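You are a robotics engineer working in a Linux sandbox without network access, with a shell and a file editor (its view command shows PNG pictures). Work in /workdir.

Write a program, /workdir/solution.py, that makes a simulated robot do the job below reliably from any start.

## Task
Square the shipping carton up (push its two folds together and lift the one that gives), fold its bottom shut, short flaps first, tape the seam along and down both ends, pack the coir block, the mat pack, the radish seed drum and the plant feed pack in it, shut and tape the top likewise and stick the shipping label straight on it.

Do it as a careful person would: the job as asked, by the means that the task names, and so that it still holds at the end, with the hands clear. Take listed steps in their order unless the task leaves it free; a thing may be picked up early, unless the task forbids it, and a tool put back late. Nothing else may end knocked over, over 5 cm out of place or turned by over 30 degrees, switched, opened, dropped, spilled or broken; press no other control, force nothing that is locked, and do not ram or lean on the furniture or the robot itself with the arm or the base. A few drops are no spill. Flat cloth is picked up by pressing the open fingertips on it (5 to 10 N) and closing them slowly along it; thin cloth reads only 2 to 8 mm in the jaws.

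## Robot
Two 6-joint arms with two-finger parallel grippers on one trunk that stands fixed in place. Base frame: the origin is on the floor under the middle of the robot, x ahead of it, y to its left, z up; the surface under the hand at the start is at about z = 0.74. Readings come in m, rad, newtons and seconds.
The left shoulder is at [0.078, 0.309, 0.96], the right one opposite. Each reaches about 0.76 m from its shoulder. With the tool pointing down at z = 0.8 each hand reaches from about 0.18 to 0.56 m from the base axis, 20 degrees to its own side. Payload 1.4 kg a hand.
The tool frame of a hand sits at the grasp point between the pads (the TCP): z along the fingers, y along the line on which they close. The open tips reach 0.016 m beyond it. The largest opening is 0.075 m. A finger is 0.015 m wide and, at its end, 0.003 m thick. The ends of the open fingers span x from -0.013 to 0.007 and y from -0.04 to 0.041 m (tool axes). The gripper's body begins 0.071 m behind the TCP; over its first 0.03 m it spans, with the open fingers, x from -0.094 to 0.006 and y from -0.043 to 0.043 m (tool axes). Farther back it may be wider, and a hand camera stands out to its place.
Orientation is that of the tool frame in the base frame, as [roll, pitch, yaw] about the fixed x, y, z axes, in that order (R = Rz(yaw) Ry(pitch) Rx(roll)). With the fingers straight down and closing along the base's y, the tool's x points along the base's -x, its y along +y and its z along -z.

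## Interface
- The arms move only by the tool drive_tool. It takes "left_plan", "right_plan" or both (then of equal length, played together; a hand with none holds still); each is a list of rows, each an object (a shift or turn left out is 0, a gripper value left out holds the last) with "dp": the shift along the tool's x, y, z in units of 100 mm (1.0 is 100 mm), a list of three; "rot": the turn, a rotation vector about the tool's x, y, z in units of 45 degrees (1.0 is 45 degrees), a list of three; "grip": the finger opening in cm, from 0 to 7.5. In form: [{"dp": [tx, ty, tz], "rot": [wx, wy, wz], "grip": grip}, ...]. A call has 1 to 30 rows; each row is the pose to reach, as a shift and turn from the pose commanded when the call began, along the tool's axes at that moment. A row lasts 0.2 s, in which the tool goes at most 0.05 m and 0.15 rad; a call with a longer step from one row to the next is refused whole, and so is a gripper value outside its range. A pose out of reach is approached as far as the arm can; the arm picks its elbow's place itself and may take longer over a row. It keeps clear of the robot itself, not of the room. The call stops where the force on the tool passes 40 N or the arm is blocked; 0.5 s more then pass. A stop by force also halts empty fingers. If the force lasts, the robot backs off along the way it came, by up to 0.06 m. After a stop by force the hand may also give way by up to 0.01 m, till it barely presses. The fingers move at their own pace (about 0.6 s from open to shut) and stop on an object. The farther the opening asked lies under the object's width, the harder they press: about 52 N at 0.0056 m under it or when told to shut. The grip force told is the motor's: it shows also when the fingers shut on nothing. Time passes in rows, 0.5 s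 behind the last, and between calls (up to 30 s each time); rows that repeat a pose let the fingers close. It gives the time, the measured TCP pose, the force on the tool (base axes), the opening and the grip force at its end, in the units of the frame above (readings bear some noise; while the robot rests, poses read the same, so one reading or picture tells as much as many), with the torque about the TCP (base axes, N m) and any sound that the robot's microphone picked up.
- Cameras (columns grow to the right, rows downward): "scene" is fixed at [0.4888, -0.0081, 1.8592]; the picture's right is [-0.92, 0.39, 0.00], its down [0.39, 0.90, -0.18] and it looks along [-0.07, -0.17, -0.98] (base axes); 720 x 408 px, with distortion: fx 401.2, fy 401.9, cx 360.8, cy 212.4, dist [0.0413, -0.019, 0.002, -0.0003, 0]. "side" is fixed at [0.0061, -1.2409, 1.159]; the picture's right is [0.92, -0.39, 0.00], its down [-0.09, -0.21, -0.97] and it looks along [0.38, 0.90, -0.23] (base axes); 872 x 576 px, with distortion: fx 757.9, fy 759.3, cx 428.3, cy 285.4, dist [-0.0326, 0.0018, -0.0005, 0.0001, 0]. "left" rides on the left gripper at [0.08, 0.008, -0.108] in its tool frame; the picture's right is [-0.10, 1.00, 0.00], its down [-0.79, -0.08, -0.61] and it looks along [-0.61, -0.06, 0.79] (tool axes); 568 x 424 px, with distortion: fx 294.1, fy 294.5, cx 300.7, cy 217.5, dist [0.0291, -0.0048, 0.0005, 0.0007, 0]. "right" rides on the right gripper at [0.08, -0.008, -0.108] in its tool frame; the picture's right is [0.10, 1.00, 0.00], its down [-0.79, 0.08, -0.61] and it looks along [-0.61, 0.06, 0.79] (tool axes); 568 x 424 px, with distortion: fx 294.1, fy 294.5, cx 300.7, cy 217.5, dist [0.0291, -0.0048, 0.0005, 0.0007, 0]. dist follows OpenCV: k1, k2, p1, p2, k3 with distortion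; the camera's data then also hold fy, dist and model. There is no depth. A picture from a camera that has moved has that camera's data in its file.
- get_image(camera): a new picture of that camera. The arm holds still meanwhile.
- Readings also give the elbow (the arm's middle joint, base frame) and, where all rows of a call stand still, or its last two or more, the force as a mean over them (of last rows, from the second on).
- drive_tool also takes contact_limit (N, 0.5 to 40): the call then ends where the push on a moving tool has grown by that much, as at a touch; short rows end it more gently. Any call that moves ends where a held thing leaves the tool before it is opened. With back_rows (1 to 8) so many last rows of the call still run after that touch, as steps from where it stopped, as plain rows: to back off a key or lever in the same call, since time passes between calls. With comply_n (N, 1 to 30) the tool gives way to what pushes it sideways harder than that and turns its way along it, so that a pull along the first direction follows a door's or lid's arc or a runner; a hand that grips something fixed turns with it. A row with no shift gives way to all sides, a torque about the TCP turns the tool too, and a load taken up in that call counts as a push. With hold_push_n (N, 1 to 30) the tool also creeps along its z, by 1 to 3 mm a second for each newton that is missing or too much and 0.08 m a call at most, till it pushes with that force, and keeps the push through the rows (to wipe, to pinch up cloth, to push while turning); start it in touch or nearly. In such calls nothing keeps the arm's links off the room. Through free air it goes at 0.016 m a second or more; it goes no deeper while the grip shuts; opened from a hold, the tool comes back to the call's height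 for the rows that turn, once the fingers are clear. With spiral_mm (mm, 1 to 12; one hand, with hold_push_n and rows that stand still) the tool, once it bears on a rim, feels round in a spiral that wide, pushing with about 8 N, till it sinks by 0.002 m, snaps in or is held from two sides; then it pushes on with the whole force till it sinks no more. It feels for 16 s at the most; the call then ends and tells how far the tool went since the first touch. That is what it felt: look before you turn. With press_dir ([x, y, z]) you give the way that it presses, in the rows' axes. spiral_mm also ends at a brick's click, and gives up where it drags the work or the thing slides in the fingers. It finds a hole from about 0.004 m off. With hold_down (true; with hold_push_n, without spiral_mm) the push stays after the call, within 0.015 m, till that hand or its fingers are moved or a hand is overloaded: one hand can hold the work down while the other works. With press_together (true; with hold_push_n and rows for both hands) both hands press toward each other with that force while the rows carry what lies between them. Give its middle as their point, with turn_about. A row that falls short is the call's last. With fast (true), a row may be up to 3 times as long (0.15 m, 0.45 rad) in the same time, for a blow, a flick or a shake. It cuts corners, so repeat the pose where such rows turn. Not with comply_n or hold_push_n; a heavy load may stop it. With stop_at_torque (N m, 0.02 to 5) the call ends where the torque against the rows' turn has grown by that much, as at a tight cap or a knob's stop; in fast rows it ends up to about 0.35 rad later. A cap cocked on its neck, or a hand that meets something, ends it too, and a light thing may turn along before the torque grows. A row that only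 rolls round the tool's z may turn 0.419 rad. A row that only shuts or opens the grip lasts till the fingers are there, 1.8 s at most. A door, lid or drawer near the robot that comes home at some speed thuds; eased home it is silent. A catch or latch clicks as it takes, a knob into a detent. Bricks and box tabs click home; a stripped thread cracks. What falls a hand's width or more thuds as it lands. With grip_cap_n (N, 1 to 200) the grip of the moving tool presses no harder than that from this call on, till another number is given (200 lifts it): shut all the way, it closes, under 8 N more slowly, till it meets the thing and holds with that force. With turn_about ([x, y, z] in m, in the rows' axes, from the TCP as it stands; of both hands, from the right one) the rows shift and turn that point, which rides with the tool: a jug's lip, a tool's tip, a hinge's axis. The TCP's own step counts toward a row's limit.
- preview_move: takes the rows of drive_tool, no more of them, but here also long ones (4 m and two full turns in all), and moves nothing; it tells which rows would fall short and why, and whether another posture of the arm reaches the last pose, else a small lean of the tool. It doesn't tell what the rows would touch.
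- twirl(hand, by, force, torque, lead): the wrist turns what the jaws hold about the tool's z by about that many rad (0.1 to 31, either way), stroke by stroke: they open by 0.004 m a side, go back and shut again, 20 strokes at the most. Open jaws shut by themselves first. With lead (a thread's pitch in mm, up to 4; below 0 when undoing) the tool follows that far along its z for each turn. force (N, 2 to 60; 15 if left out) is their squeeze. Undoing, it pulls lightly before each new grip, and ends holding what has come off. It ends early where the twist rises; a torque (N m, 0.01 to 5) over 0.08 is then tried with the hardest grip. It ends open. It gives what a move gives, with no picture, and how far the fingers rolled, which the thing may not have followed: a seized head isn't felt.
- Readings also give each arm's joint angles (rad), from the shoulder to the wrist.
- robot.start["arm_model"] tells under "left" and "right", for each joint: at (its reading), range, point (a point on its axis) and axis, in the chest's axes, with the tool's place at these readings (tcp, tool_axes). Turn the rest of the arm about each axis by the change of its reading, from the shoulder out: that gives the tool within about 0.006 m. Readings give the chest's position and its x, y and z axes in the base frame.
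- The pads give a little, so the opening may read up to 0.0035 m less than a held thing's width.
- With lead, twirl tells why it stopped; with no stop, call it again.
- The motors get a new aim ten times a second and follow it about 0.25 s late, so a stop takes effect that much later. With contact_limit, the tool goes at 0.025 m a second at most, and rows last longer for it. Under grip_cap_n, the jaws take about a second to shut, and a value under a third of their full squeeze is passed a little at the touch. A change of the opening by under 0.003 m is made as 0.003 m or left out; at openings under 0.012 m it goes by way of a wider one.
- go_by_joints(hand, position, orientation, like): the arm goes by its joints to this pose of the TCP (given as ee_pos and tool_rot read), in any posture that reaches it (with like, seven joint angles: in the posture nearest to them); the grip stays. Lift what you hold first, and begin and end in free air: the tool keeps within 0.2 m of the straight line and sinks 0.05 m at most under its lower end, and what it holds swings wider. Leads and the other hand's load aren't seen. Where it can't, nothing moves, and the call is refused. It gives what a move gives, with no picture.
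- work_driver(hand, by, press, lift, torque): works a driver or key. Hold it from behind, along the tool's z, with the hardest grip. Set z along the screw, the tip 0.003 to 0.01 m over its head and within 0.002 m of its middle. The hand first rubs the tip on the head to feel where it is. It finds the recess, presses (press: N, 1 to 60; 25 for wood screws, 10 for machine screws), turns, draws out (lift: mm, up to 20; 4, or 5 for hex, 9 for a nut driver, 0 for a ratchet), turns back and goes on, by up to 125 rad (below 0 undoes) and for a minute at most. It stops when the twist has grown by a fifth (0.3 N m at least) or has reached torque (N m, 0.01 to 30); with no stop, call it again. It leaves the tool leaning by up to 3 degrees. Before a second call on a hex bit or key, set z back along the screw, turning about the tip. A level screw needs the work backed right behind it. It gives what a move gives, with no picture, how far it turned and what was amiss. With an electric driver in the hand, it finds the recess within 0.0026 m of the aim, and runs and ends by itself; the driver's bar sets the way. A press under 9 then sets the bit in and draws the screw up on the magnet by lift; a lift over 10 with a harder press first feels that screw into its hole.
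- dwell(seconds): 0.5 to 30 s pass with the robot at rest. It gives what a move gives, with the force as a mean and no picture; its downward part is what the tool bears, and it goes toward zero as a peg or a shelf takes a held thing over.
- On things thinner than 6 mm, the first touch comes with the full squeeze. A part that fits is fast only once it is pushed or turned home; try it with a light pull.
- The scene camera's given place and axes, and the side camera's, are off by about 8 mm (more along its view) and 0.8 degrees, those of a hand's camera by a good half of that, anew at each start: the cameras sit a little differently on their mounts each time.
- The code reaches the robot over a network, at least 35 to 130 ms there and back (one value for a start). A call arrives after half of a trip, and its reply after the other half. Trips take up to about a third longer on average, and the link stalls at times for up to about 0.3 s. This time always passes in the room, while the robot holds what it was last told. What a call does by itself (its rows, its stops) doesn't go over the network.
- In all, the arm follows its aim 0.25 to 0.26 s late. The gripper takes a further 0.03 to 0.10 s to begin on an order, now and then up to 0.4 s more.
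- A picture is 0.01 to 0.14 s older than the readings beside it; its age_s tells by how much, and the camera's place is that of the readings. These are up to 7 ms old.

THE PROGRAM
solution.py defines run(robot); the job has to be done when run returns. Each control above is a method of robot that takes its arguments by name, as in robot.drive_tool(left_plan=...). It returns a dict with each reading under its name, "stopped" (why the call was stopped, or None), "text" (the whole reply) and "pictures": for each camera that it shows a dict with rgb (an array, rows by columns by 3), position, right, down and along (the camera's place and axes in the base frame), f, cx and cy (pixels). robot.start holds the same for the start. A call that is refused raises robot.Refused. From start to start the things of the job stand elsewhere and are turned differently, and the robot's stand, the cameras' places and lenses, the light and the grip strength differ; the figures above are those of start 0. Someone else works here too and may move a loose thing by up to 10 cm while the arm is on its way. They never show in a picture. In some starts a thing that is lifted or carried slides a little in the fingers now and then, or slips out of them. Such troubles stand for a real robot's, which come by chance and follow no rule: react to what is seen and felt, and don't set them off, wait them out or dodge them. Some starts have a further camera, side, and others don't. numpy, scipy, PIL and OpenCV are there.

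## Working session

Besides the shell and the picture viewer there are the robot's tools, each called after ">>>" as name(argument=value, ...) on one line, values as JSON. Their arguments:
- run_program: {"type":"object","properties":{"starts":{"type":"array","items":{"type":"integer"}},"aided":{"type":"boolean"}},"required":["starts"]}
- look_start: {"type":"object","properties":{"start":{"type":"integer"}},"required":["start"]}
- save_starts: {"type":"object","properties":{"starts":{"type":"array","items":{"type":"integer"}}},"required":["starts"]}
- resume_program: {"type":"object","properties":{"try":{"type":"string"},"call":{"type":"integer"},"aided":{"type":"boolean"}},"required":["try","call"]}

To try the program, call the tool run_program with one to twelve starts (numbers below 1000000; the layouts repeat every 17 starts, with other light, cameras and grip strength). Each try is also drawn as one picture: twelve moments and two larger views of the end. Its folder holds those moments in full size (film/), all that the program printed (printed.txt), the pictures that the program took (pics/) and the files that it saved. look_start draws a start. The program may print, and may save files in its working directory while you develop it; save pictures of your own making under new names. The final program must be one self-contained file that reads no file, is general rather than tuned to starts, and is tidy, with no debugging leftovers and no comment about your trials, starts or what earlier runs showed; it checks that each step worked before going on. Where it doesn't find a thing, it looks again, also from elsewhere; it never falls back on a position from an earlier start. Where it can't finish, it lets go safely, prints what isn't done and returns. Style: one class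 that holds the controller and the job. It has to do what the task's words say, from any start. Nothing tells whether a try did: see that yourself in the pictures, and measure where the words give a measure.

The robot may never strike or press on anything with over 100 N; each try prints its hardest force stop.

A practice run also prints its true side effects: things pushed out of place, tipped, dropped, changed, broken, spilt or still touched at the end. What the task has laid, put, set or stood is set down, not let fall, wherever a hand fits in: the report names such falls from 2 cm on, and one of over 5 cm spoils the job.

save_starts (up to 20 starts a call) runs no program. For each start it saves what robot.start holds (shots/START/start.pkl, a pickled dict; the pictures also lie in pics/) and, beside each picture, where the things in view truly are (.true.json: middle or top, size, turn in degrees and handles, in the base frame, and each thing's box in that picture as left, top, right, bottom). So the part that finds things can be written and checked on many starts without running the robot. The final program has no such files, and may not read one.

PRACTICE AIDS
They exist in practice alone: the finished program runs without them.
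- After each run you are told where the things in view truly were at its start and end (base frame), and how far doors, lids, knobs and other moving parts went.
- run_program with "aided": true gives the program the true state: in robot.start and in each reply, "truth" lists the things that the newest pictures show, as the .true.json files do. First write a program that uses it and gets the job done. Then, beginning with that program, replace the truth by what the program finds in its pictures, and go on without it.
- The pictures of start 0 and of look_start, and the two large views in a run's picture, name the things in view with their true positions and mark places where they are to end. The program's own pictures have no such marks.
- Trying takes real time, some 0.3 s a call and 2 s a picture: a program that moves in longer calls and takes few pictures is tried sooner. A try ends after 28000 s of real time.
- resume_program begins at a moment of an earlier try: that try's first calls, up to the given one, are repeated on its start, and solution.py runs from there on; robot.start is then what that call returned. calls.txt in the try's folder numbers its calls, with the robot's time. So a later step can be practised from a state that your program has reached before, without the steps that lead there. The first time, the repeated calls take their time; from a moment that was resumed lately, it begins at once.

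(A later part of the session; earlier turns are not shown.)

```bash
cd /workdir && python3 - <<'E'
from ed import *
put('scan_flap','''    def scan_flap(self, views, carton, key):
        """The angle at which the free edges of a flap show, if that is clearly another than the one assumed."""
        others = placed([plate for other, plate in carton_plates(carton).items() if other != key], carton.p, carton.R)
        places = np.vstack([np.linspace((-0.9, 1, 0), (0.9, 1, 0), 16), *[np.linspace((side, -0.2, 0), (side, 0.9, 0), 6) for side in (-1, 1)]])
        assumed, angles, scores = carton.flaps[key], np.arange(-60, 96, 2), []
        for angle in angles:
            flap = placed([carton_plates(changed(carton, flaps={key: angle}))[key]], carton.p, carton.R)[0]
            points, along = flap.centre + places * (1, key[1], 1) * flap.half @ flap.axes.T, flap.axes.T[[0] * 16 + [1] * 12]
            weights = [sample(view.open, project(view, points)) * ~behind(view.p, points, others) for view in views]
            scores.append((np.sum(np.multiply(weights, [edginess(view, points, along) for view in views])) + 4) / (np.sum(weights) + 12))
        needed = max(np.max(scores, where=np.abs(angles - assumed) < 7, initial=0) + 0.12, 0.71 if assumed > 75 else 0.57)
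        return angles[np.argmax(scores)] if max(scores) > needed else assumed
''')
sub('''        log('   carton', self.tell_carton(best))
''','''        end = round(best.R[2, 1])
        if end and end not in self.taped:
            flaps = best.flaps | {(wall, end): self.scan_flap(views, best, (wall, end)) for wall in WALLS}
            best = best if flaps == best.flaps else self.fit_carton(views, changed(best, flaps=flaps), reaches[2:])
        log('   carton', self.tell_carton(best))
''')
put('fold_pair','''    def fold_pair(self, walls, starts, deepest, force, way_at):
        """Both hands lead opposite flaps round their creases in step, pushing as hard as the card needs."""
        angles = starts
        for stroke in range(14):
            targets, ways, lags = np.minimum(np.maximum(angles, starts) + (22 if stroke else 12), deepest), {}, []
            for hand, wall, start, angle, target in zip(SIDE, walls, starts, angles, targets):
                push = force * min((target - start) / 25, 1) * self.on_flap(wall, (angle + 2 * target) / 3)[1]
                ways[hand] = way_at(hand, target)._replace(push=push)
            self.move(0.05, **ways)
            for hand, wall, target in zip(SIDE, walls, targets):
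                hinge, inward = self.on_flap(wall, 0, 0, -0.006)
                arm = self.on_flap(wall, target)[0] + self.pose(hand).p - ways[hand].p - hinge
                lags.append(target - np.arctan2(arm @ inward, arm[2]) / DEG - 6)
            angles, force = targets - np.mean(lags), np.clip(force + np.clip(np.mean(lags) / 10, -1, 1.5), 2, 16)
            log('   fold', np.round(targets - lags), force)
            if np.ptp(lags) > 30 or angles.max() > deepest + 25:
                raise Trouble("a hand has lost its flap")
            if angles.min() > deepest - max(5, 2.5 * (force - 7)):
                return
        raise Trouble("the flaps do not fold")
''')
sub("deepest, seconds = (137, 15) if short else (92, 10)","deepest, seconds = (146, 15) if short else (92, 10)")
sub("(92, 110) if short else (40, 60)","(92, 110) if short else (64, 86)")
sub("self.on_flap(walls[hand], angle, 0.06, off - 0.003)[0] + up * Z - grip / 2 * side * R[:, 1] + apart, R, grip)",
    "point + up * Z - grip / 2 * side * R[:, 1] + apart, R, grip)")
sub("            return by_tip(point + up * Z - grip","            point = self.on_flap(walls[hand], angle, np.interp(angle, (90, 146), (0.06, 0.054)), off - 0.003)[0]\n            return by_tip(point + up * Z - grip")
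sub("self.fold_pair(walls, min(starts.values()), deepest","self.fold_pair(walls.values(), vec(*starts.values()), deepest")
sub('''    def hold_flaps(self):''','''    def spread_flaps(self):
        """Bends the long flaps back from within, since they bar the short ones if they lean inward."""
        carton, ways = self.things["carton"], {}
        for hand, side in SIDE.items():
            wall = max(LONG, key=lambda wall: self.on_flap(wall, 0)[1] @ vec(-side, -side, 0))
            start = carton.flaps[wall, self.lid().end]
            tips = np.array([self.on_flap(wall, angle, 0.06, off)[0] + up * Z for angle, off, up in
                             ((start, -0.026, 0.045), (start, -0.026, 0), (-16 - start / 4, -0.012, 0), (0, -0.02, 0), (0, -0.02, 0.045))])
            tilt, roll = grid(range(15, 50, 10), range(0, 360, 15))
            R = leaning(-90 * side, tilt[:, None], roll[:, None] + 0 * tips[:, 0])
            ways[hand] = self.rate(hand, tips - R @ TIP, R, 0.0, ((tilt - 35) / 20) ** 2 + sin(roll + 90 * side) ** 2, ("carton",))[0].ways
            ways[hand][2] = ways[hand][2]._replace(push=-3 * self.on_flap(wall, 0)[1])
            self.travel(**{hand: ways[hand][0]._replace(grip=0.0)})
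        self.confirm("carton", *SIDE)
        self.move(0.05, **{hand: run[1:3] for hand, run in ways.items()})
        self.wait(8)
        self.move(0.06, **{hand: run[3:] for hand, run in ways.items()})
        for wall in LONG:
            self.things["carton"] = self.with_flap(wall, 0)

    def hold_flaps(self):''')
sub('''            for name in SLOTS:
                if end > 0''','''            if max(angles(LONG)) > 7 + 2 * self.tries[f"opening the {part}"] and min(angles(SHORT)) < 15:
                return f"opening the {part}", self.spread_flaps
            for name in SLOTS:
                if end > 0''')
sub('''        def folded(walls):
            return min(carton.flaps.get((wall, end), 0) for wall in walls) > 35
''','''        def angles(walls):
            return [carton.flaps.get((wall, end), 0) for wall in walls]

        def folded(walls):
            return min(angles(walls)) > (35 if walls is LONG else 66)
''')
E
for s in 071_start7 072_start12 071_start9 071_start10; do ./bx $s | grep -E "packing plant|packing coir" | tail -1; done
for s in 1 15; do echo "## $s"; awk '/^>> /{on=/drum/; n+=on; print} on&&n<=2&&!/^>>|box|spot (gun|coir|mat|plan)/' runs/072_start$s/log.txt | sed 's/ g0//g; s/^ \([0-9]*\) [0-9]*s/\1/; s/0\././g' | grep -v "squaring\|park" | uniq | cut -c1-120; done; cat src/75_goods.py
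```

```text
549 packing plant feed pack b:89,90,90,90 t:0,-1,0,0 w88 [.351,-.036,.789] y90 t90
612 packing plant feed pack b:89,89,90,90 t:0,-1,0,0 w92 [.35,-.032,.789] y91 t90
718 packing plant feed pack b:89,89,90,90 t:-1,0,-2,7 w89 [.368,-.038,.799] y91 t90
616 packing plant feed pack b:89,89,90,90 t:-1,-1,-3,7 w89 [.345,-.032,.799] y89 t90
## 1
>> moving the coir block aside
>> moving the plant feed pack aside
>> moving the radish seed drum aside
148 R 722,-83,829 e-1,1,1 r1 F-12,-6,3
   confirm radi .78/1.0 NO err -20,-11,2 0
   spot radi .88/1.0 err 3,-3,2 0
152 R 726,-83,799 e2,1,6 r1 F-12,-5,12
153 R 630,-120,758 e-18,-11,-35 r6 F11,2,1
154 R 646,-113,848 e-2,-4,-10 r2 F-1,-1,-4
155 R 424,-139,913 e-1,0,-3 r0 F0,1,-3
156 L 424,147,907 e-2,0,-1 r1 F-6,-1,0
   carton .99/459 at 491,15,746 y-88 w2 0,0,0,0 0,0,0,0 err -2,0,1 max 2
   spot radi 1.02/1.0 err 3,-2,2 -0
== 162 moving the radish seed drum aside
>> moving the radish seed drum aside
163 R 724,-81,834 e1,1,6 r0 F-15,-4,3
   confirm radi .89/1.0 err -18,0,2 -0
167 R 726,-81,800 e3,1,6 r1 F-4,-2,14
NEAR slide:1255 {'r:radi': 0}
168 R 628,-113,759 e-19,-7,-35 r5 F11,3,1
169 R 643,-107,848 e-3,-1,-11 r1 F-1,1,-5
170 R 422,-122,898 e-2,-1,-5 r1 F7,2,-1
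171 L 425,155,899 e0,2,-1 r0 F0,0,4
   carton .89/447 at 490,17,746 y-89 w2 0,0,0,0 0,0,0,0 err -1,1,0 max 2
   spot radi .83/1.0 err 2,-20,6 0
== 177 moving the radish seed drum aside
>> moving the radish seed drum aside
## 15
>> moving the mat pack aside
>> moving the coir block aside
>> moving the radish seed drum aside
123 R 318,-392,1024 e-2,1,1 r1 F4,-1,5
124 L 678,35,836 e-2,-1,2 r1 F-14,8,2
   confirm radi .99/1.0 err 9,4,0 -0
128 L 682,34,800 e3,-3,1 r1 F-3,1,11
129 L 581,77,761 e-25,10,-38 r7 F10,-4,1
130 L 605,67,855 e-1,0,-9 r1 F0,0,-5
131 L 417,126,911 e1,2,-5 r0 F9,-3,-1
132 R 417,-172,914 e-2,-1,-2 r1 F-9,1,0
   carton .83/419 at 484,-19,753 y-68 w2 0,0,0,0 0,0,0,0 err 2,0,1 max 3
   spot radi 1.00/1.0 err 1,-4,0 0
== 138 moving the radish seed drum aside
>> moving the radish seed drum aside
139 R 319,-391,1023 e0,2,1 r1 F4,-1,4
140 L 675,35,834 e-4,-2,0 r1 F-14,7,2
   confirm radi .99/1.0 err 9,3,0 0
144 L 680,34,800 e1,-3,1 r1 F-8,4,13
145 L 580,77,761 e-26,10,-38 r7 F10,-3,2
146 L 604,67,856 e-2,0,-8 r1 F-1,1,-5
147 L 413,126,911 e1,2,-5 r0 F9,-2,0
148 R 413,-173,913 e-1,-2,-3 r1 F-9,1,-1
   carton .86/417 at 481,-19,752 y-67 w2 0,0,0,0 0,0,0,0 err 1,0,1 max 2
   spot radi 1.00/1.0 err 1,-4,0 0
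== 154 moving the radish seed drum aside
>> moving the radish seed drum aside

    # ------------------------------------------------------------ picking and placing

    def raised(self, hand, way, height):
        """The pose so much higher, with the fingers pointing outward as far as the arm needs to get there."""
        p = way.p + height * Z
        R = rot(unit(np.cross(p - arm_foot(hand), Z)), np.arange(0, 60, 3)) @ way.R
        return way._replace(p=p, R=R[np.argmax(true_inverse(p, R, hand, self.arms[hand].error)[1] > 0.15)])

    def pinch(self, hand, name, offset=0.0, best_tilt=0, leeway=40):
        """The best pose to pinch one of the goods near its top; hold is the pose once the pads have squared it."""
        good, size = self.things[name], self.things[name].size
        yaw, tilt, skew, sway = grid(range(0, 360, 15 if is_round(good) else 90 if size[0] - size[1] < 0.004 else 180),
                                     range(-20, 71, 5), (0,) if is_round(good) else range(-30, 31, 10), range(-16, 17, 8))
        yaw = yaw + heading(good.R[:, 0])
        tip = good.p + rot(Z, yaw)[..., 0] * (tilt / 7000 - offset)[:, None] + (size[2] - 0.009 - np.abs(sway) / 3000)[:, None] * Z
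        R = rot(Z, yaw + skew) @ rot(X, sway) @ leaning(0, tilt, 0)
        cost = ((tilt - best_tilt) ** 2 + (2.5 * skew) ** 2 + (5 * sway) ** 2) / leeway ** 2
        best = self.rate(hand, (tip - R @ TIP)[:, None], R[:, None], 0.075, cost, ("table",), (name, "arm"), ample=0.015, spare=0.2)[0]
        k = best.index
        return changed(best, hand=hand, hold=by_tip(tip[k], leaning(yaw[k], tilt[k], yaw[k])))

    def grasp(self, hand, name, hold, width, force=200):
        """Shuts the fingers on a thing; hold is the pose that the tool then has in the thing's axes."""
        self.settle(hand)
        self.set_grip(hand, 0, force)
        if abs(self.gap(hand) - width) > 0.008:
            raise Trouble(f"the {name} is not in the fingers")
        self.arms[hand].load = Record(thing=self.things.pop(name), width=width, p=hold.p, R=hold.R)

    def pick(self, name, pinch):
        good, size, hand, way, hold = self.things[name], self.things[name].size, pinch.hand, pinch.ways[0], pinch.hold
        hold = Way((hold.p - good.p) @ good.R, good.R.T @ hold.R)
        self.travel(**{hand: self.raised(hand, Way(way.p - 0.045 * way.R[:, 2], way.R, 0.075), 0.015)})
        way = way._replace(p=way.p + self.confirm(name, hand).p - good.p)
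        self.move(0.06, **{hand: way})
        self.grasp(hand, name, hold, size[1], 12)
        balls = np.linspace(-0.5, 0.5, 3)[:, None] * (size[0] - size[1]) * X + size[2] / 2 * Z
        self.arms[hand].held = np.c_[(balls - hold.p) @ hold.R, [0.6 * size[1]] * 3]
        self.move(0.08, **{hand: self.raised(hand, way, 0.06)})

    def release(self, hand, place, wider):
        arm = self.arms[hand]
        self.set_grip(hand, min(arm.load.width + wider, 0.075))
        self.unload(hand)
        self.things[place.kind] = place

    def unload(self, hand):
        arm = self.arms[hand]
        arm.load, arm.held, arm.weight, arm.contact = None, np.zeros((0, 4)), 0.0, TIP

    def put_down(self, hand, place):
        arm = self.arms[hand]
        way = Way(place.p + place.R @ arm.load.p, place.R @ arm.load.R)
        self.travel(**{hand: self.raised(hand, way, 0.05)})
        self.move(0.05, **{hand: way})
        arm.weight = 0.0
        self.move(**{hand: way._replace(push=-2 * Z)})
        self.release(hand, place, 0.03)
        self.move(**{hand: self.raised(hand, way, 0.06)})

    def in_the_way(self):
        """The goods that lie where the work will be, the worst first, or far off behind it."""
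        goods = [self.things[name] for name in GOODS if name in self.things]
        gaps = {good.kind: self.zone_gap(lattice(solid(good)[0], 3)).min() for good in goods}
        far = [good.kind for good in goods if norm((good.p - arm_foot(self.nearer_hand(good.p)))[:2]) > 0.6]
        return sorted((name for name in gaps if name in far or gaps[name] < 0.012 - 0.012 * self.tries[f"moving the {name} aside"]), key=gaps.get)

    def relocate(self, name, taker=None):
        """Sets one of the goods down at a free spot, handy for the hand that is to take it next."""
        good = self.things[name]
        size, near = good.size, self.nearer_hand(good.p)
        outward = (good.p - arm_foot(near)) * (1, 1, 0)
        if norm(outward) > 0.69:
            self.make_way(OTHER[near], np.r_[good.p, 0.3][None])
            return self.slide(name, changed(good, p=good.p - 0.08 * unit(outward)), {near: (size[2] + 0.004) * Z - 0.012 * unit(outward)})
        x, y = grid(np.arange(0.2, 0.8, 0.025), np.arange(-0.8, 0.81, 0.025))
        spots = np.c_[x, y, 0 * x + self.table_z]
        around = spots[:, None] + circle(norm(size[:2]) / 2, size[2])[::3]
        gap = np.min([self.free_room(around, (name,)).min(1)] + [norm(spots - self.things[other].p) - 0.085
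                                                                 for other in GOODS if other in self.things and other != name], 0)

        def plan(hand):
            pinch, away = self.pinch(hand, name), (spots - arm_foot(taker or hand))[:, :2]
            cost = 6 * np.maximum(1 - gap / 0.04, 0) ** 2 + ((norm(away) - 0.36) / 0.12) ** 2 + 2 * norm(spots - good.p)
            cost += (np.maximum(-SIDE[hand] * y, 0) / 0.1) ** 2
            k, turn = grid(np.argsort(cost + 50 * np.maximum(norm(spots - arm_foot(hand)) - 0.65, 0))[:60], range(-60, 61, 15))
            turns = rot(Z, heading(away[k]) - heading(-pinch.hold.R[:, 0]) + turn)
            p, R = (spots[k] + turns @ (pinch.hold.p - good.p))[:, None] + vec(ZERO, 0.05 * Z), turns[:, None] @ ([pinch.hold.R] * 2)
            put = self.rate(hand, p, R, 0.075, cost[k] + (turn / 70) ** 2, ("table",), (name, "arm"), ample=0.02)[0]
            return Record(cost=pinch.cost + put.cost, pinch=pinch, balls=np.vstack([pinch.balls, put.balls]),
                          place=changed(good, p=spots[k[put.index]], R=turns[put.index] @ good.R))

        best = cheapest(plan, SIDE)
        log('   relocate', best.pinch.hand, best.place.p, best.cost, best.pinch.cost, best.pinch.gap)
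        self.make_way(OTHER[best.pinch.hand], best.balls)
        self.pick(name, best.pinch)
        self.put_down(best.pinch.hand, best.place)

    def slot_pose(self, hand, name, slot):
        """How the hand gets lowest over a place in the carton, whose opening is hardly larger than it."""
        lid, size = self.lid(), self.things[name].size
        oblong = size[0] > 0.07
        yaw, skew, tilt, sway, offset, fall = grid((90, 270) if oblong else range(0, 360, 90), (0,) if oblong else range(-40, 41, 20),
                                                   range(-15, 16, 5), range(-12, 13, 4), (0.015, 0.028) if oblong else (0,), (0.006, 0.013, 0.02, 0.03))
        R = lid.R @ leaning(yaw + skew, tilt, yaw + skew) @ rot(X, sway)
        p = slot + (2 * CARD + fall + size[2] / 2)[:, None] * Z + apply(R, offset[:, None] * X + (0.009 - size[2] / 2) * Z - TIP)
        best = self.rate(hand, p[:, None] + vec(0, 0.02, 0.04, 0.065)[:, None] * Z, np.repeat(R[:, None], 4, 1), size[1] + 0.004,
                         (fall / 0.015) ** 2 + (sway / 20) ** 2 + (tilt / 20) ** 2 + (skew / 60) ** 2, ignore=(name, "arm"), ample=0.01, spare=0.12)[0]
        log('   slot', [a[best.index].item() for a in (yaw, skew, tilt, sway, offset, fall)])
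        return changed(best, tilt=tilt[best.index], offset=offset[best.index])

    def pack(self, name):
        """Sets one of the goods in its place in the carton or, if it lies awkwardly for that, somewhere handier first."""
        good, lid = self.things[name], self.lid()
        slot = vec(*lid.at(*SLOTS[name], 0)[:2], self.table_z)

        def plan(hand):
            put = self.slot_pose(hand, name, slot)
            with suppress(Trouble):
                pinch = self.pinch(hand, name, put.offset, put.tilt, 12)
                if pinch.cost < 3 + 2 * self.tries[f"packing the {name}"]:
                    return Record(cost=put.cost + pinch.cost, hand=hand, put=put, pinch=pinch)
            return Record(cost=put.cost + 10 + 10 * norm(good.p - arm_foot(hand)), hand=hand, pinch=None)

        best = cheapest(plan, SIDE)
        log('   pack', best.hand, best.cost, best.pinch and (round(best.put.cost, 1), round(best.put.gap, 3), round(best.put.room, 2), round(best.pinch.gap, 3)))
        if not best.pinch:
            return self.relocate(name, best.hand)
        hand, (low, *_, high) = best.hand, best.put.ways
        entry = self.raised(hand, low, HEIGHT + FLAP)
        self.stow(OTHER[hand], outward=20)
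        self.pick(name, best.pinch)
        self.travel(**{hand: entry})
        self.confirm("carton", hand)
        self.move(0.08, **{hand: high})
        self.settle(hand)
        self.move(0.04, **{hand: low})
        self.release(hand, changed(good, p=slot + 2 * CARD * Z, R=lid.R @ rot(Z, 90)), 0.01)
        self.packed[name] = self.things.pop(name)
        self.move(0.08, **{hand: [high, entry]})
```

```bash
cd /workdir
cat > b.py <<'E'
from off import *
for n in list(range(17))+[23,28,32,35]:
    s=full(n)
    for k in GOODS:
        g=s.things[k]; h=s.nearer_hand(g.p); d=(g.p-arm_foot(h))[:2]
        if norm(d)>.62:
            o=''
            for hh in SIDE:
                try: p=s.pinch(hh,k); R=p.ways[0].R; o+=f' {hh[0]} c{p.cost:.1f} r{p.room:.2f} g{p.gap*1e3:.0f} t{np.arccos(-R[2,2])/DEG:.0f} sk{norm(unspin(R.T@p.hold.R))/DEG:.0f}'
                except Trouble: pass
            print(n,k[:4],f'{norm(d):.3f} {wrap(heading(g.R[:,0])-heading(d),180):.0f}',o)
E
python3 b.py; awk '/^>> /{on=/coir/; n+=on} on&&n<=1&&!/box|spot (gun|radi|mat|plan)/' runs/072_start1/log.txt | cut -c1-120 | head -9;  awk '/^>> /{on=/coir/; n+=on} on&&n<=2&&!/box|spot (gun|radi|mat|plan)/' runs/071_start6/log.txt | cut -c1-120 | grep -A4 confirm | head -14
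```

```text
0 mat  0.644 -70  l c24.0 r0.05 g-11 t60 sk13 r c2.9 r0.15 g35 t46 sk13
1 coir 0.659 83  l c9.4 r0.12 g17 t47 sk34
1 radi 0.722 3  r c9.4 r0.06 g9 t61 sk16
1 plan 0.678 -71  r c1.9 r0.23 g24 t55 sk0
4 coir 0.642 -15  l c1.5 r0.17 g16 t40 sk10 r c11.5 r0.08 g3 t55 sk31
5 mat  0.628 6  l c1.0 r0.30 g24 t40 sk0 r c3.9 r0.18 g17 t46 sk22
6 coir 0.721 81 
6 plan 0.671 -76  r c1.6 r0.19 g21 t50 sk0
10 radi 0.628 12  l c1.0 r0.30 g19 t40 sk0 r c22.8 r0.04 g-8 t61 sk16
10 plan 0.653 36  r c2.6 r0.26 g10 t50 sk10
11 mat  0.653 -15  l c9.7 r0.19 g1 t45 sk30 r c20.2 r0.11 g-8 t60 sk22
11 plan 0.636 6  r c1.0 r0.22 g34 t40 sk0
12 mat  0.633 -50  l c2.0 r0.25 g24 t50 sk10 r c4.2 r0.17 g23 t50 sk22
15 coir 0.624 -53  l c1.9 r0.15 g37 t45 sk10
15 radi 0.696 -27  l c3.2 r0.14 g9 t55 sk0 r c22.1 r0.06 g-8 t61 sk16
15 plan 0.714 27  r c15.0 r0.10 g-2 t61 sk16
>> moving the coir block aside
   relocate left [0.35, 0.5, 0.741] 10.613 8.781 0.017
 81 153s L 656,112,810 e-2,-5,0 r1 F-11,5,2 g75
   confirm coir 1.00/1.0 err 3,-2,2 -0
 85 156s L 693,130,770 e1,1,5 r1 F-16,6,3 g75
 86 157s L 694,130,769 e2,1,4 r0 F-13,4,4 g75
 87 159s L 698,128,771 e5,0,6 r1 F-2,-1,4 g60
TROUBLE the coir block is not in the fingers relocate:1762 pick:1702 grasp:1693
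 88 161s L 700,128,774 e2,-1,4 r0 F-17,5,5 g57 R 128,-569,1031 e-2,1,0 r0 F2,0,-4 g0
   confirm coir 0.56/1.0 NO err -8,-33,-1 -10
   spot coir 0.55/0.8 NO err 49,36,-1 -83
TROUBLE the coir block is not where it was pack:1752 relocate:1699 slide:1227 confirm:1209
 433 767s L 752,171,822 e0,0,2 r0 F11,-1,-3 g0 R 365,-160,971 e0,0,-1 r0 F-7,0,-2 g0
 434 768s L 752,171,822 e0,0,2 r1 F9,-2,-2 g15
 435 770s L 750,171,848 e-2,0,-12 r1 F13,-2,-4 g15
 436 771s L 748,172,844 e-1,1,-4 r1 F-1,1,2 g15 R 365,-159,970 e-1,0,-1 r0 F-8,0,-2 g0
--
   confirm coir 0.50/1.0 NO err -3,-31,-1 3
   spot coir 0.55/0.8 NO err 50,33,-1 -82
 456 810s L 758,167,815 e7,-4,32 r1 F-9,3,23 g0
 457 812s L 695,179,833 e22,-6,50 r9 F18,-4,6 g0
 458 815s L 681,182,854 e7,-3,6 r4 F15,-3,-10 g0
```

```bash
cd /workdir && python3 - <<'E'
from ed import *
sub('''        yaw, tilt, skew, sway = grid(range(0, 360, 15 if is_round(good) else 90 if size[0] - size[1] < 0.004 else 180),
                                     range(-20, 71, 5), (0,) if is_round(good) else range(-30, 31, 10), range(-16, 17, 8))
''','''        yaw, tilt, skew, sway, short = grid(range(0, 360, 15 if is_round(good) else 90 if size[0] - size[1] < 0.004 else 180), range(-20, 71, 5),
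                                            (0,) if is_round(good) else range(-30, 31, 10), range(-16, 17, 8), (0,) if offset else (0, 0.006, 0.012))
''')
sub("(tilt / 7000 - offset)[:, None]","(tilt / 7000 - offset - short)[:, None]")
sub("(5 * sway) ** 2) / leeway ** 2\n","(5 * sway) ** 2) / leeway ** 2 + (short / 0.008) ** 2\n")
sub("        if norm(outward) > 0.69:\n","        if norm(outward) > (0.685 if size[0] > 0.07 and abs(unit(outward) @ good.R[:, 0]) < cos(50) else 0.728):\n")
sub("(size[2] + 0.004) * Z - 0.012 * unit(outward)","(size[2] + 0.004) * Z - 0.003 * unit(outward)")
E
cat >> b.py <<'E'
s=mark('071_start6',marks('071_start6')[0]); s.rehearsal=None
g=s.things['coir block']; print(g.p,norm((g.p-arm_foot('left'))[:2]))
def tr(**k):
    w=k['left']; print(w.p,w.R); raise SystemExit
r0=s.rate
def rate(*a,**k):
    o=r0(*a,**k); print([(x.index//5*5,x.index%5*45-90,round(x.cost,1),round(x.room,2),round(x.gap,3)) for x in o[:5]].__repr__().replace('np.float64','').replace('np.int64','')); return o
s.rate=rate; s.travel=tr; s.relocate('coir block')
E
sed -i 's/norm(d)>.62/norm(d)>.655/' b.py; python3 b.py
```

```text
1 coir 0.659 83  l c9.4 r0.12 g17 t47 sk34
1 radi 0.722 3  r c6.7 r0.05 g10 t60 sk8
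1 plan 0.678 -71  r c1.9 r0.23 g24 t55 sk0
6 coir 0.721 81 
6 plan 0.671 -76  r c1.6 r0.19 g21 t50 sk0
15 radi 0.696 -27  l c3.2 r0.14 g9 t55 sk0 r c12.4 r0.06 g6 t57 sk16
15 plan 0.714 27  r c9.4 r0.06 g7 t55 sk20
[0.775 0.166 0.746] 0.7270006521447006
[((55), (90), (6.4), (0.08), (0.007)), ((60), (45), (7.1), (0.07), (0.004)), ((55), (-90), (7.7), (0.08), (0.003)), ((60), (-90), (8.0), (0.14), (0.001)), ((60), (90), (8.0), (0.14), (0.001))]
[0.762 0.166 0.823] [[-0.184 -0.564  0.805]
 [-0.983  0.106 -0.151]
 [-0.    -0.819 -0.574]]
```

```bash
cd /workdir && cat src/70_tape.py; sed -n 39,56p src/10_shapes.py; ./tl 072_start12 | cut -c1-2600
```

```text
    # ------------------------------------------------------------ taping

    def take_gun(self, grasp):
        gun = self.things["gun"]
        self.travel(right=self.raised("right", Way(gun.p + gun.R @ grasp.p, gun.R @ grasp.R, 0.06), 0.06))
        gun = self.confirm("gun", "right")
        way = Way(gun.p + gun.R @ grasp.p, gun.R @ grasp.R)
        self.move(0.06, right=way)
        self.grasp("right", "gun", grasp, 0.022)
        self.gun_home = self.gun_home or gun
        self.bear_gun(grasp)
        self.move(0.08, right=self.raised("right", way, 0.05))

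    def bear_gun(self, grasp):
        arm = self.arms["right"]
        arm.held = np.c_[(GUN_BALLS[:, :3] - grasp.p) @ grasp.R, GUN_BALLS[:, 3]]
        arm.weight, arm.weight_at, arm.contact = 4.6, (vec(0.11, 0.015, 0) - grasp.p) @ grasp.R, (ROLLER - grasp.p) @ grasp.R

    def plain_grasp(self, *guns):
        """A grasp of the gun's handle from behind that serves at all these places."""
        tilt = np.arange(0, 66, 5)
        R = np.array([gun.R for gun in guns]) @ leaning(0, tilt[:, None], 0)
        best = self.rate("right", np.array([gun.p + 0.015 * gun.R[:, 0] for gun in guns]), R, 0.06, (tilt / 50) ** 2,
                         ("table",), ("gun", "arm", *GOODS), spare=0.2)[0]
        return Way(0.015 * X, leaning(0, tilt[best.index], 0))

    def plan_parking(self):
        """A place for the gun, clear of the work, where the hand can take it from the roller's side. It may lie there already."""
        gun = self.things["gun"]
        self.zones.pop("gun", None)
        x, y, yaw = grid(np.arange(0.1, 0.6, 0.02), np.arange(-0.8, -0.2, 0.02), range(-40, 120, 10))
        p, R = np.vstack([gun.p, np.c_[x, y, 0 * x + gun.p[2]]]), np.vstack([[gun.R], rot(Z, yaw)])
        q, room = true_inverse(p + R @ WORKING_GRASP.p, R @ WORKING_GRASP.R, "right", self.arms["right"].error)
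        keep = np.flatnonzero((room > 0.06) & (q[:, 5] > 0))
        p, R = p[keep], R[keep]
        centres, radii = p[:, None] + GUN_BALLS[:, :3] @ np.swapaxes(R, 1, 2), GUN_BALLS[:, 3]
        gap = (self.free_room(centres, ("gun", *GOODS)) - radii).min(1)
        crowd = sum((norm(centres - self.things[name].p) < 0.1).any(1) for name in GOODS if name in self.things)
        cost = 6 * np.maximum(1 - gap / 0.025, 0) ** 2 + 0.3 * crowd + 3 * norm(p - gun.p + 0.1 * (R - gun.R)[..., 0]) + 4 * (keep > 0)
        best = self.rate("right", (p + R @ WORKING_GRASP.p)[:, None], (R @ WORKING_GRASP.R)[:, None], 0.06, cost,
                         ("table",), ("gun", "carton", "arm", *GOODS))[0]
        log('   park', keep[best.index] > 0, p[best.index], heading(R[best.index, :, 0]), gap[best.index], best.room, best.gap)
        place = changed(gun, p=p[best.index], R=R[best.index]) if keep[best.index] else gun
        self.zones["gun"] = Record(boxes=solid(place), balls=vec(*[(*at.p + 0.03 * at.R[:, 0], 0.04) for at in (gun, place)]))
        return place

    def shift_gun(self, place):
        self.take_gun(self.plain_grasp(self.things["gun"], place))
        self.put_down("right", place)

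    def gun_at(self, point, lean, push=ZERO):
        """The hand's pose that has the roller's axis at a point in the lid's axes and the handle leaning ahead."""
        lid = self.lid()
        R = lid.R @ rot(Y, -lean) @ np.column_stack([-Z, X, -Y]) @ WORKING_GRASP.R
        return Way(lid.at(*point) - self.roller_arm(R, lid.R @ push), R, None, lid.R @ push)

    def roller_arm(self, R, push):
        """From the tool to the roller. The gun yields in the fingers as it pushes."""
        arm = R @ self.arms["right"].contact
        return arm - np.cross(np.cross(arm, push), arm) / GRASP_STIFFNESS

    def roller(self):
        lid, pose = self.lid(), self.pose("right")
        return (pose.p + self.roller_arm(pose.R, self.arms["right"].push) - lid.p) @ lid.R

    def correct_roller(self, error):
        """Notes that the roller lies so far, in the lid's axes, from where the grasp should have put it."""
        self.arms["right"].contact = self.arms["right"].contact + self.lid().R @ error @ self.pose("right").R

    def sight_roller(self):
        """Shows the roller to the left hand's camera, which looks along the seam, to learn where it truly is."""
        if self.rehearsal:
            return
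        empty, lid = self.look("left"), self.lid()
        self.travel(right=self.gun_at((0.145, 0, 0.06), 12))
        self.settle("right")
        change = np.subtract(*(tints(cv2.GaussianBlur(view.rgb, (3, 3), 0.8)) for view in (self.look("left"), empty)))
        y, z = np.mgrid[-60:61, -50:26] / 1000
        pixels = project(empty, lid.p + (self.roller() + np.dstack([0 * y, y, z])) @ lid.R.T)
        roller = np.pad(np.ones((51, 10)), ((8, 8), (9, 0)))
        new = sample(np.minimum(norm(change * np.float32((0.8, 2, 2))), 1) * empty.open, pixels)
        score = cv2.filter2D(new, -1, roller / roller.sum() - (1 - roller) / (1 - roller).sum())
        error = vec(0, y.flat[score.argmax()], z.flat[score.argmax()] + ROLLER_RADIUS)
        log('   check roller', error, score.max())
        if score.max() < 0.3 or norm(error) > 0.035:
            raise Trouble("the roller is not where it should be")
        self.correct_roller(error)

    def roller_miss(self, at, trust=0.004):
        """How far the pressing roller is from a point of its track. It rests on the card, so a miss in that way is an error of the readings."""
        point, _, inward, _ = tape_track(at)
        if not self.rehearsal:
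            self.correct_roller(np.clip((point - self.roller()) @ inward, -trust, trust) * inward)
        miss = point - self.roller()
        if abs(miss @ inward) > 0.015:
            raise Trouble("the roller has left its track")
        return miss - (miss @ inward) * inward

    def land_roller(self, start, at):
        """Lifts the roller and sets it down lightly elsewhere on its track. Pressed round a corner, the soft arm would jump off."""
        point, _, inward, lean = tape_track(at)
        self.move(0.06, right=[self.gun_at(p - 0.011 * way, leans) for p, _, way, leans in map(tape_track, np.linspace(start, at, 6))])
        for _ in range(3):
            miss = point - self.roller()
            log('   hover', miss)
            if norm(miss - (miss @ inward) * inward) < 0.004:
                break
            self.settle("right")
        self.move(0.04, right=self.gun_at(point + 0.008 * inward, lean, 1.8 * inward))
        log('   landed', self.roller())
        self.roller_miss(at, 0.01)

    def roll_tape(self, at, until):
        """Presses the roller along a straight part of its track; harder, if the tape is not heard to unroll. Tells all that was heard."""
        def press(target):
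            nonlocal extra
            point, ahead, inward, lean = tape_track(target)
            self.move(0.05, right=self.gun_at(point, lean, (target > at) * 0.7 * ahead + (self.tape_force - 1.5 * inward[2]) * inward + extra))
            miss = self.roller_miss(target)
            extra = np.clip(extra + vec(35, 70, 70) * miss, -4, 4)
            log('   roll', target, self.roller(), extra.round(1), mm((self.arms['right'].contact @ WORKING_GRASP.R.T + WORKING_GRASP.p - ROLLER)), self.heard)
            return target - max(0, miss @ ahead - 0.004)

        extra, heard, self.heard = ZERO, "", ""
        press(at)
        for _ in range(16):
            heard, self.heard = heard + self.heard, "rip" if self.rehearsal else ""
            reached = press(min(at + np.clip((until - at) / 2, 0.014, 0.024), until))
            if "rip" not in self.heard and reached > at + 0.012 and self.tape_force < 9:
                press(at)
                self.tape_force += 1
            elif reached > until - 0.003:
                return heard + self.heard
            else:
                at = reached
        raise Trouble("the tape gun does not move on")

    def lift_off(self, hand, height=0.03):
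        aim = self.aim(hand)
        self.move(0.06, **{hand: [Way(aim.p, aim.R), Way(aim.p + height * Z, aim.R)]})

    def tape_seam(self):
        """Lays a strip up the far wall, along the seam and down the near wall, and cuts it by leaning the gun back.

        Tells whether the strip was heard to unroll without tearing on the way.
        """
        lid = self.lid()
        self.move(0.08, right=self.gun_at((0.1, 0, 0.04), 0))
        self.land_roller(-0.085, -0.085)
        self.land_roller(-0.085, -0.172)
        heard = [self.roll_tape(-0.172, -0.136).replace("snap", "", 1)]
        self.land_roller(-0.136, -0.091)
        heard.append(self.roll_tape(-0.091, -0.04))
        self.lift_off("left", 0.02)
        R = leaning(lid.yaw - 90, 45, lid.yaw + 90)
        ways = [by_tip(lid.at(0, 0.058, 0.03), R, 0.07), by_tip(lid.at(0, 0.058, 0.004), R, 0.07, -20 * Z)]
        above, aside = map(self.easer("left", ways, range(-10, 11, 5), range(-10, 41, 10)), ways)
        self.travel(left=above)
        self.move(0.05, left=aside)
        heard.append(self.roll_tape(-0.04, 0.091))
        self.land_roller(0.091, 0.143)
        heard.append(self.roll_tape(0.145, 0.161))
        self.roll_tape(0.161, 0.171)
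        whole = all("rip" in sounds and "snap" not in sounds for sounds in heard)
        end, self.heard = tape_track(0.171)[0], ""
        for lean in (38, 30, 22, 14, 5, -5):
            blade = max(0, 0.023 * cos(lean) - 0.012 * sin(lean) - ROLLER_RADIUS)
            self.move(0.05, right=self.gun_at(end - blade * X, lean, 3 * X - Z))
            if self.rehearsal or "snap" in self.heard:
                break
        self.move(0.06, right=[self.gun_at(point, lean) for point in (end, end - 0.03 * X, (-0.15, 0, 0.05))])
        self.lift_off("left")
        log('   check tape', whole, lean, self.tape_force, *heard)
        return whole
    """The roller's way up the far wall, along the seam and down the near wall, measured from the lid's middle.

    Gives the roller's axis, the way ahead, the way into the card and the lean of the gun's handle.
    """
    end, radius = 0.0985, 0.022
    bend = radius * np.pi / 2
    R = rot(Y, np.interp(at, (-end - bend, -end, end, end + bend), (90, 0, 0, -90)))
    point = radius * R[:, 2] - np.clip(at, -end, end) * X - (0.008 + max(abs(at) - end - bend, 0)) * Z
    return point, -R[:, 0], -R[:, 2], np.interp(at, (-0.02, end + 0.02), (-5, 45))


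def solid(thing):
    """Boxes that fill a thing. A carton has its origin in its middle, the gun in its handle, the rest on the table."""
    if thing.kind == "carton":
        boxes = carton_plates(thing).values()
        if thing.angle < 5:
            boxes = [Box(ZERO, vec((LENGTH + WIDTH) / 2, HEIGHT / 2 + FLAP, 0.006), EYE)]
    elif thing.kind == "gun":
 check roller [0.0,-.009,-.001] .89935917| box t:0,0,1,1 w92 [.401,-.096,.863] y-21 t90| hover [-.001,-.001,-.013]| landed [.085,.005,.014]| hover [-.015,-.001,-.005]| hover [-.015,-.001,-.002]| landed [.116,.003,-.052]| roll -.172 [.12,.004,-.053] [-0.0,-.3,.4] 0,5,9 | box t:0,0,1,1 w92 [.4,-.097,.863] y-21 t90| roll -.154 [.12,.004,-.033] [-0.0,-.5,.7] 0,6,9 rip| roll -.14 [.12,.004,-.017] [-0.0,-.8,.8] 0,6,9 | box t:0,0,1,1 w92 [.4,-.097,.863] y-22 t90| roll -.154 [.121,.004,-.029] [-0.0,-1.1,.9] 0,6,9 | roll -.14 [.12,.003,-.016] [-0.0,-1.3,.9] 0,7,9 rip| roll -.136 [.12,.003,-.014] [-0.0,-1.5,1.1] 0,9,9 | hover [.001,-.002,-.005]| landed [.091,.005,.015]| roll -.091 [.088,.001,.014] [.1,-.1,0.0] -2,8,9 | roll -.067 [.071,.001,.014] [-0.0,-.2,0.0] -1,8,9 rip| roll -.053 [.056,.002,.014] [-.1,-.3,0.0] -2,8,9 | roll -.067 [.06,-.001,.014] [.1,-.3,0.0] -3,8,9 | roll -.053 [.056,.001,.014] [-0.0,-.4,0.0] -2,8,9 | roll -.04 [.044,.001,.014] [-.2,-.4,0.0] -2,8,9 rip| box t:0,0,1,0 w92 [.4,-.098,.863] y-22 t90| roll -.04 [.042,0.0,.014] [-.1,-0.0,0.0] -3,8,9 | roll -.016 [.015,0.0,.014] [-0.0,-.1,0.0] -3,8,9 rip| roll .008 [-.011,-.001,.014] [.1,-0.0,0.0] -3,8,9 rip| roll .032 [-.031,-0.0,.014] [0.0,0.0,0.0] -2,8,9 rip,rip| roll .056 [-.056,0.0,.014] [0.0,-0.0,0.0] -2,8,9 rip| roll .074 [-.074,-.001,.014] [0.0,.1,0.0] -1,7,9 rip| roll .088 [-.086,-.002,.014] [-0.0,.2,0.0] -1,7,9 rip| box t:0,0,1,1 w92 [.4,-.097,.863]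 y-22 t90| roll .091 [-.089,-.002,.014] [-.1,.4,0.0] -1,7,9 | hover [.015,-.003,.002]| box t:0,0,1,1 w92 [.4,-.097,.863] y-21 t90| landed [-.117,.006,-.014]| roll .145 [-.12,.004,-.015] [-0.0,-.3,-.3] -4,3,9 rip| box t:0,0,1,0 w92 [.426,-.109,.863] y-17 t90|TROUBLE the roller has left its track tape:1948 tape_seam:1653 roll_tape:1619 press:1610 roller_miss:1587| check roller [0.0,-.01,-.004] .8494483| box t:0,0,0,0 w92 [.427,-.107,.863] y-17 t90| hover [-.001,0.0,-.016]| landed [.084,.002,.011]| box t:0,0,0,0 w92 [.426,-.107,.863] y-17 t90| hover [-.014,.001,.01]| hover [-.012,-0.0,-.001]| landed [.118,.002,-.046]| roll -.172 [.121,.004,-.047] [-0.0,-.3,0.0] 1,4,10 rip| roll -.154 [.12,.003,-.029] [-0.0,-.4,0.0] 0,7,10 rip| box t:0,0,0,0 w92 [.425,-.107,.864] y-17 t90| roll -.14 [.12,.002,-.017] [-0.0,-.6,.2] 0,9,10 | box t:0,0,0,0 w92 [.423,-.107,.865] y-17 t90| roll -.136 [.12,.002,-.013] [-0.0,-.7,.3] 0,12,10 | box t:0,0,0,0 w92 [.426,-.108,.863] y-17 t90| hover [-0.0,-.002,-.007]| landed [.091,.005,.014]| roll -.091 [.088,.001,.014] [.1,-.1,0.0] -3,11,10 | roll -.067 [.071,-0.0,.014] [-.1,-.1,0.0] -3,11,10 rip| roll -.053 [.055,.001,.014] [-
```

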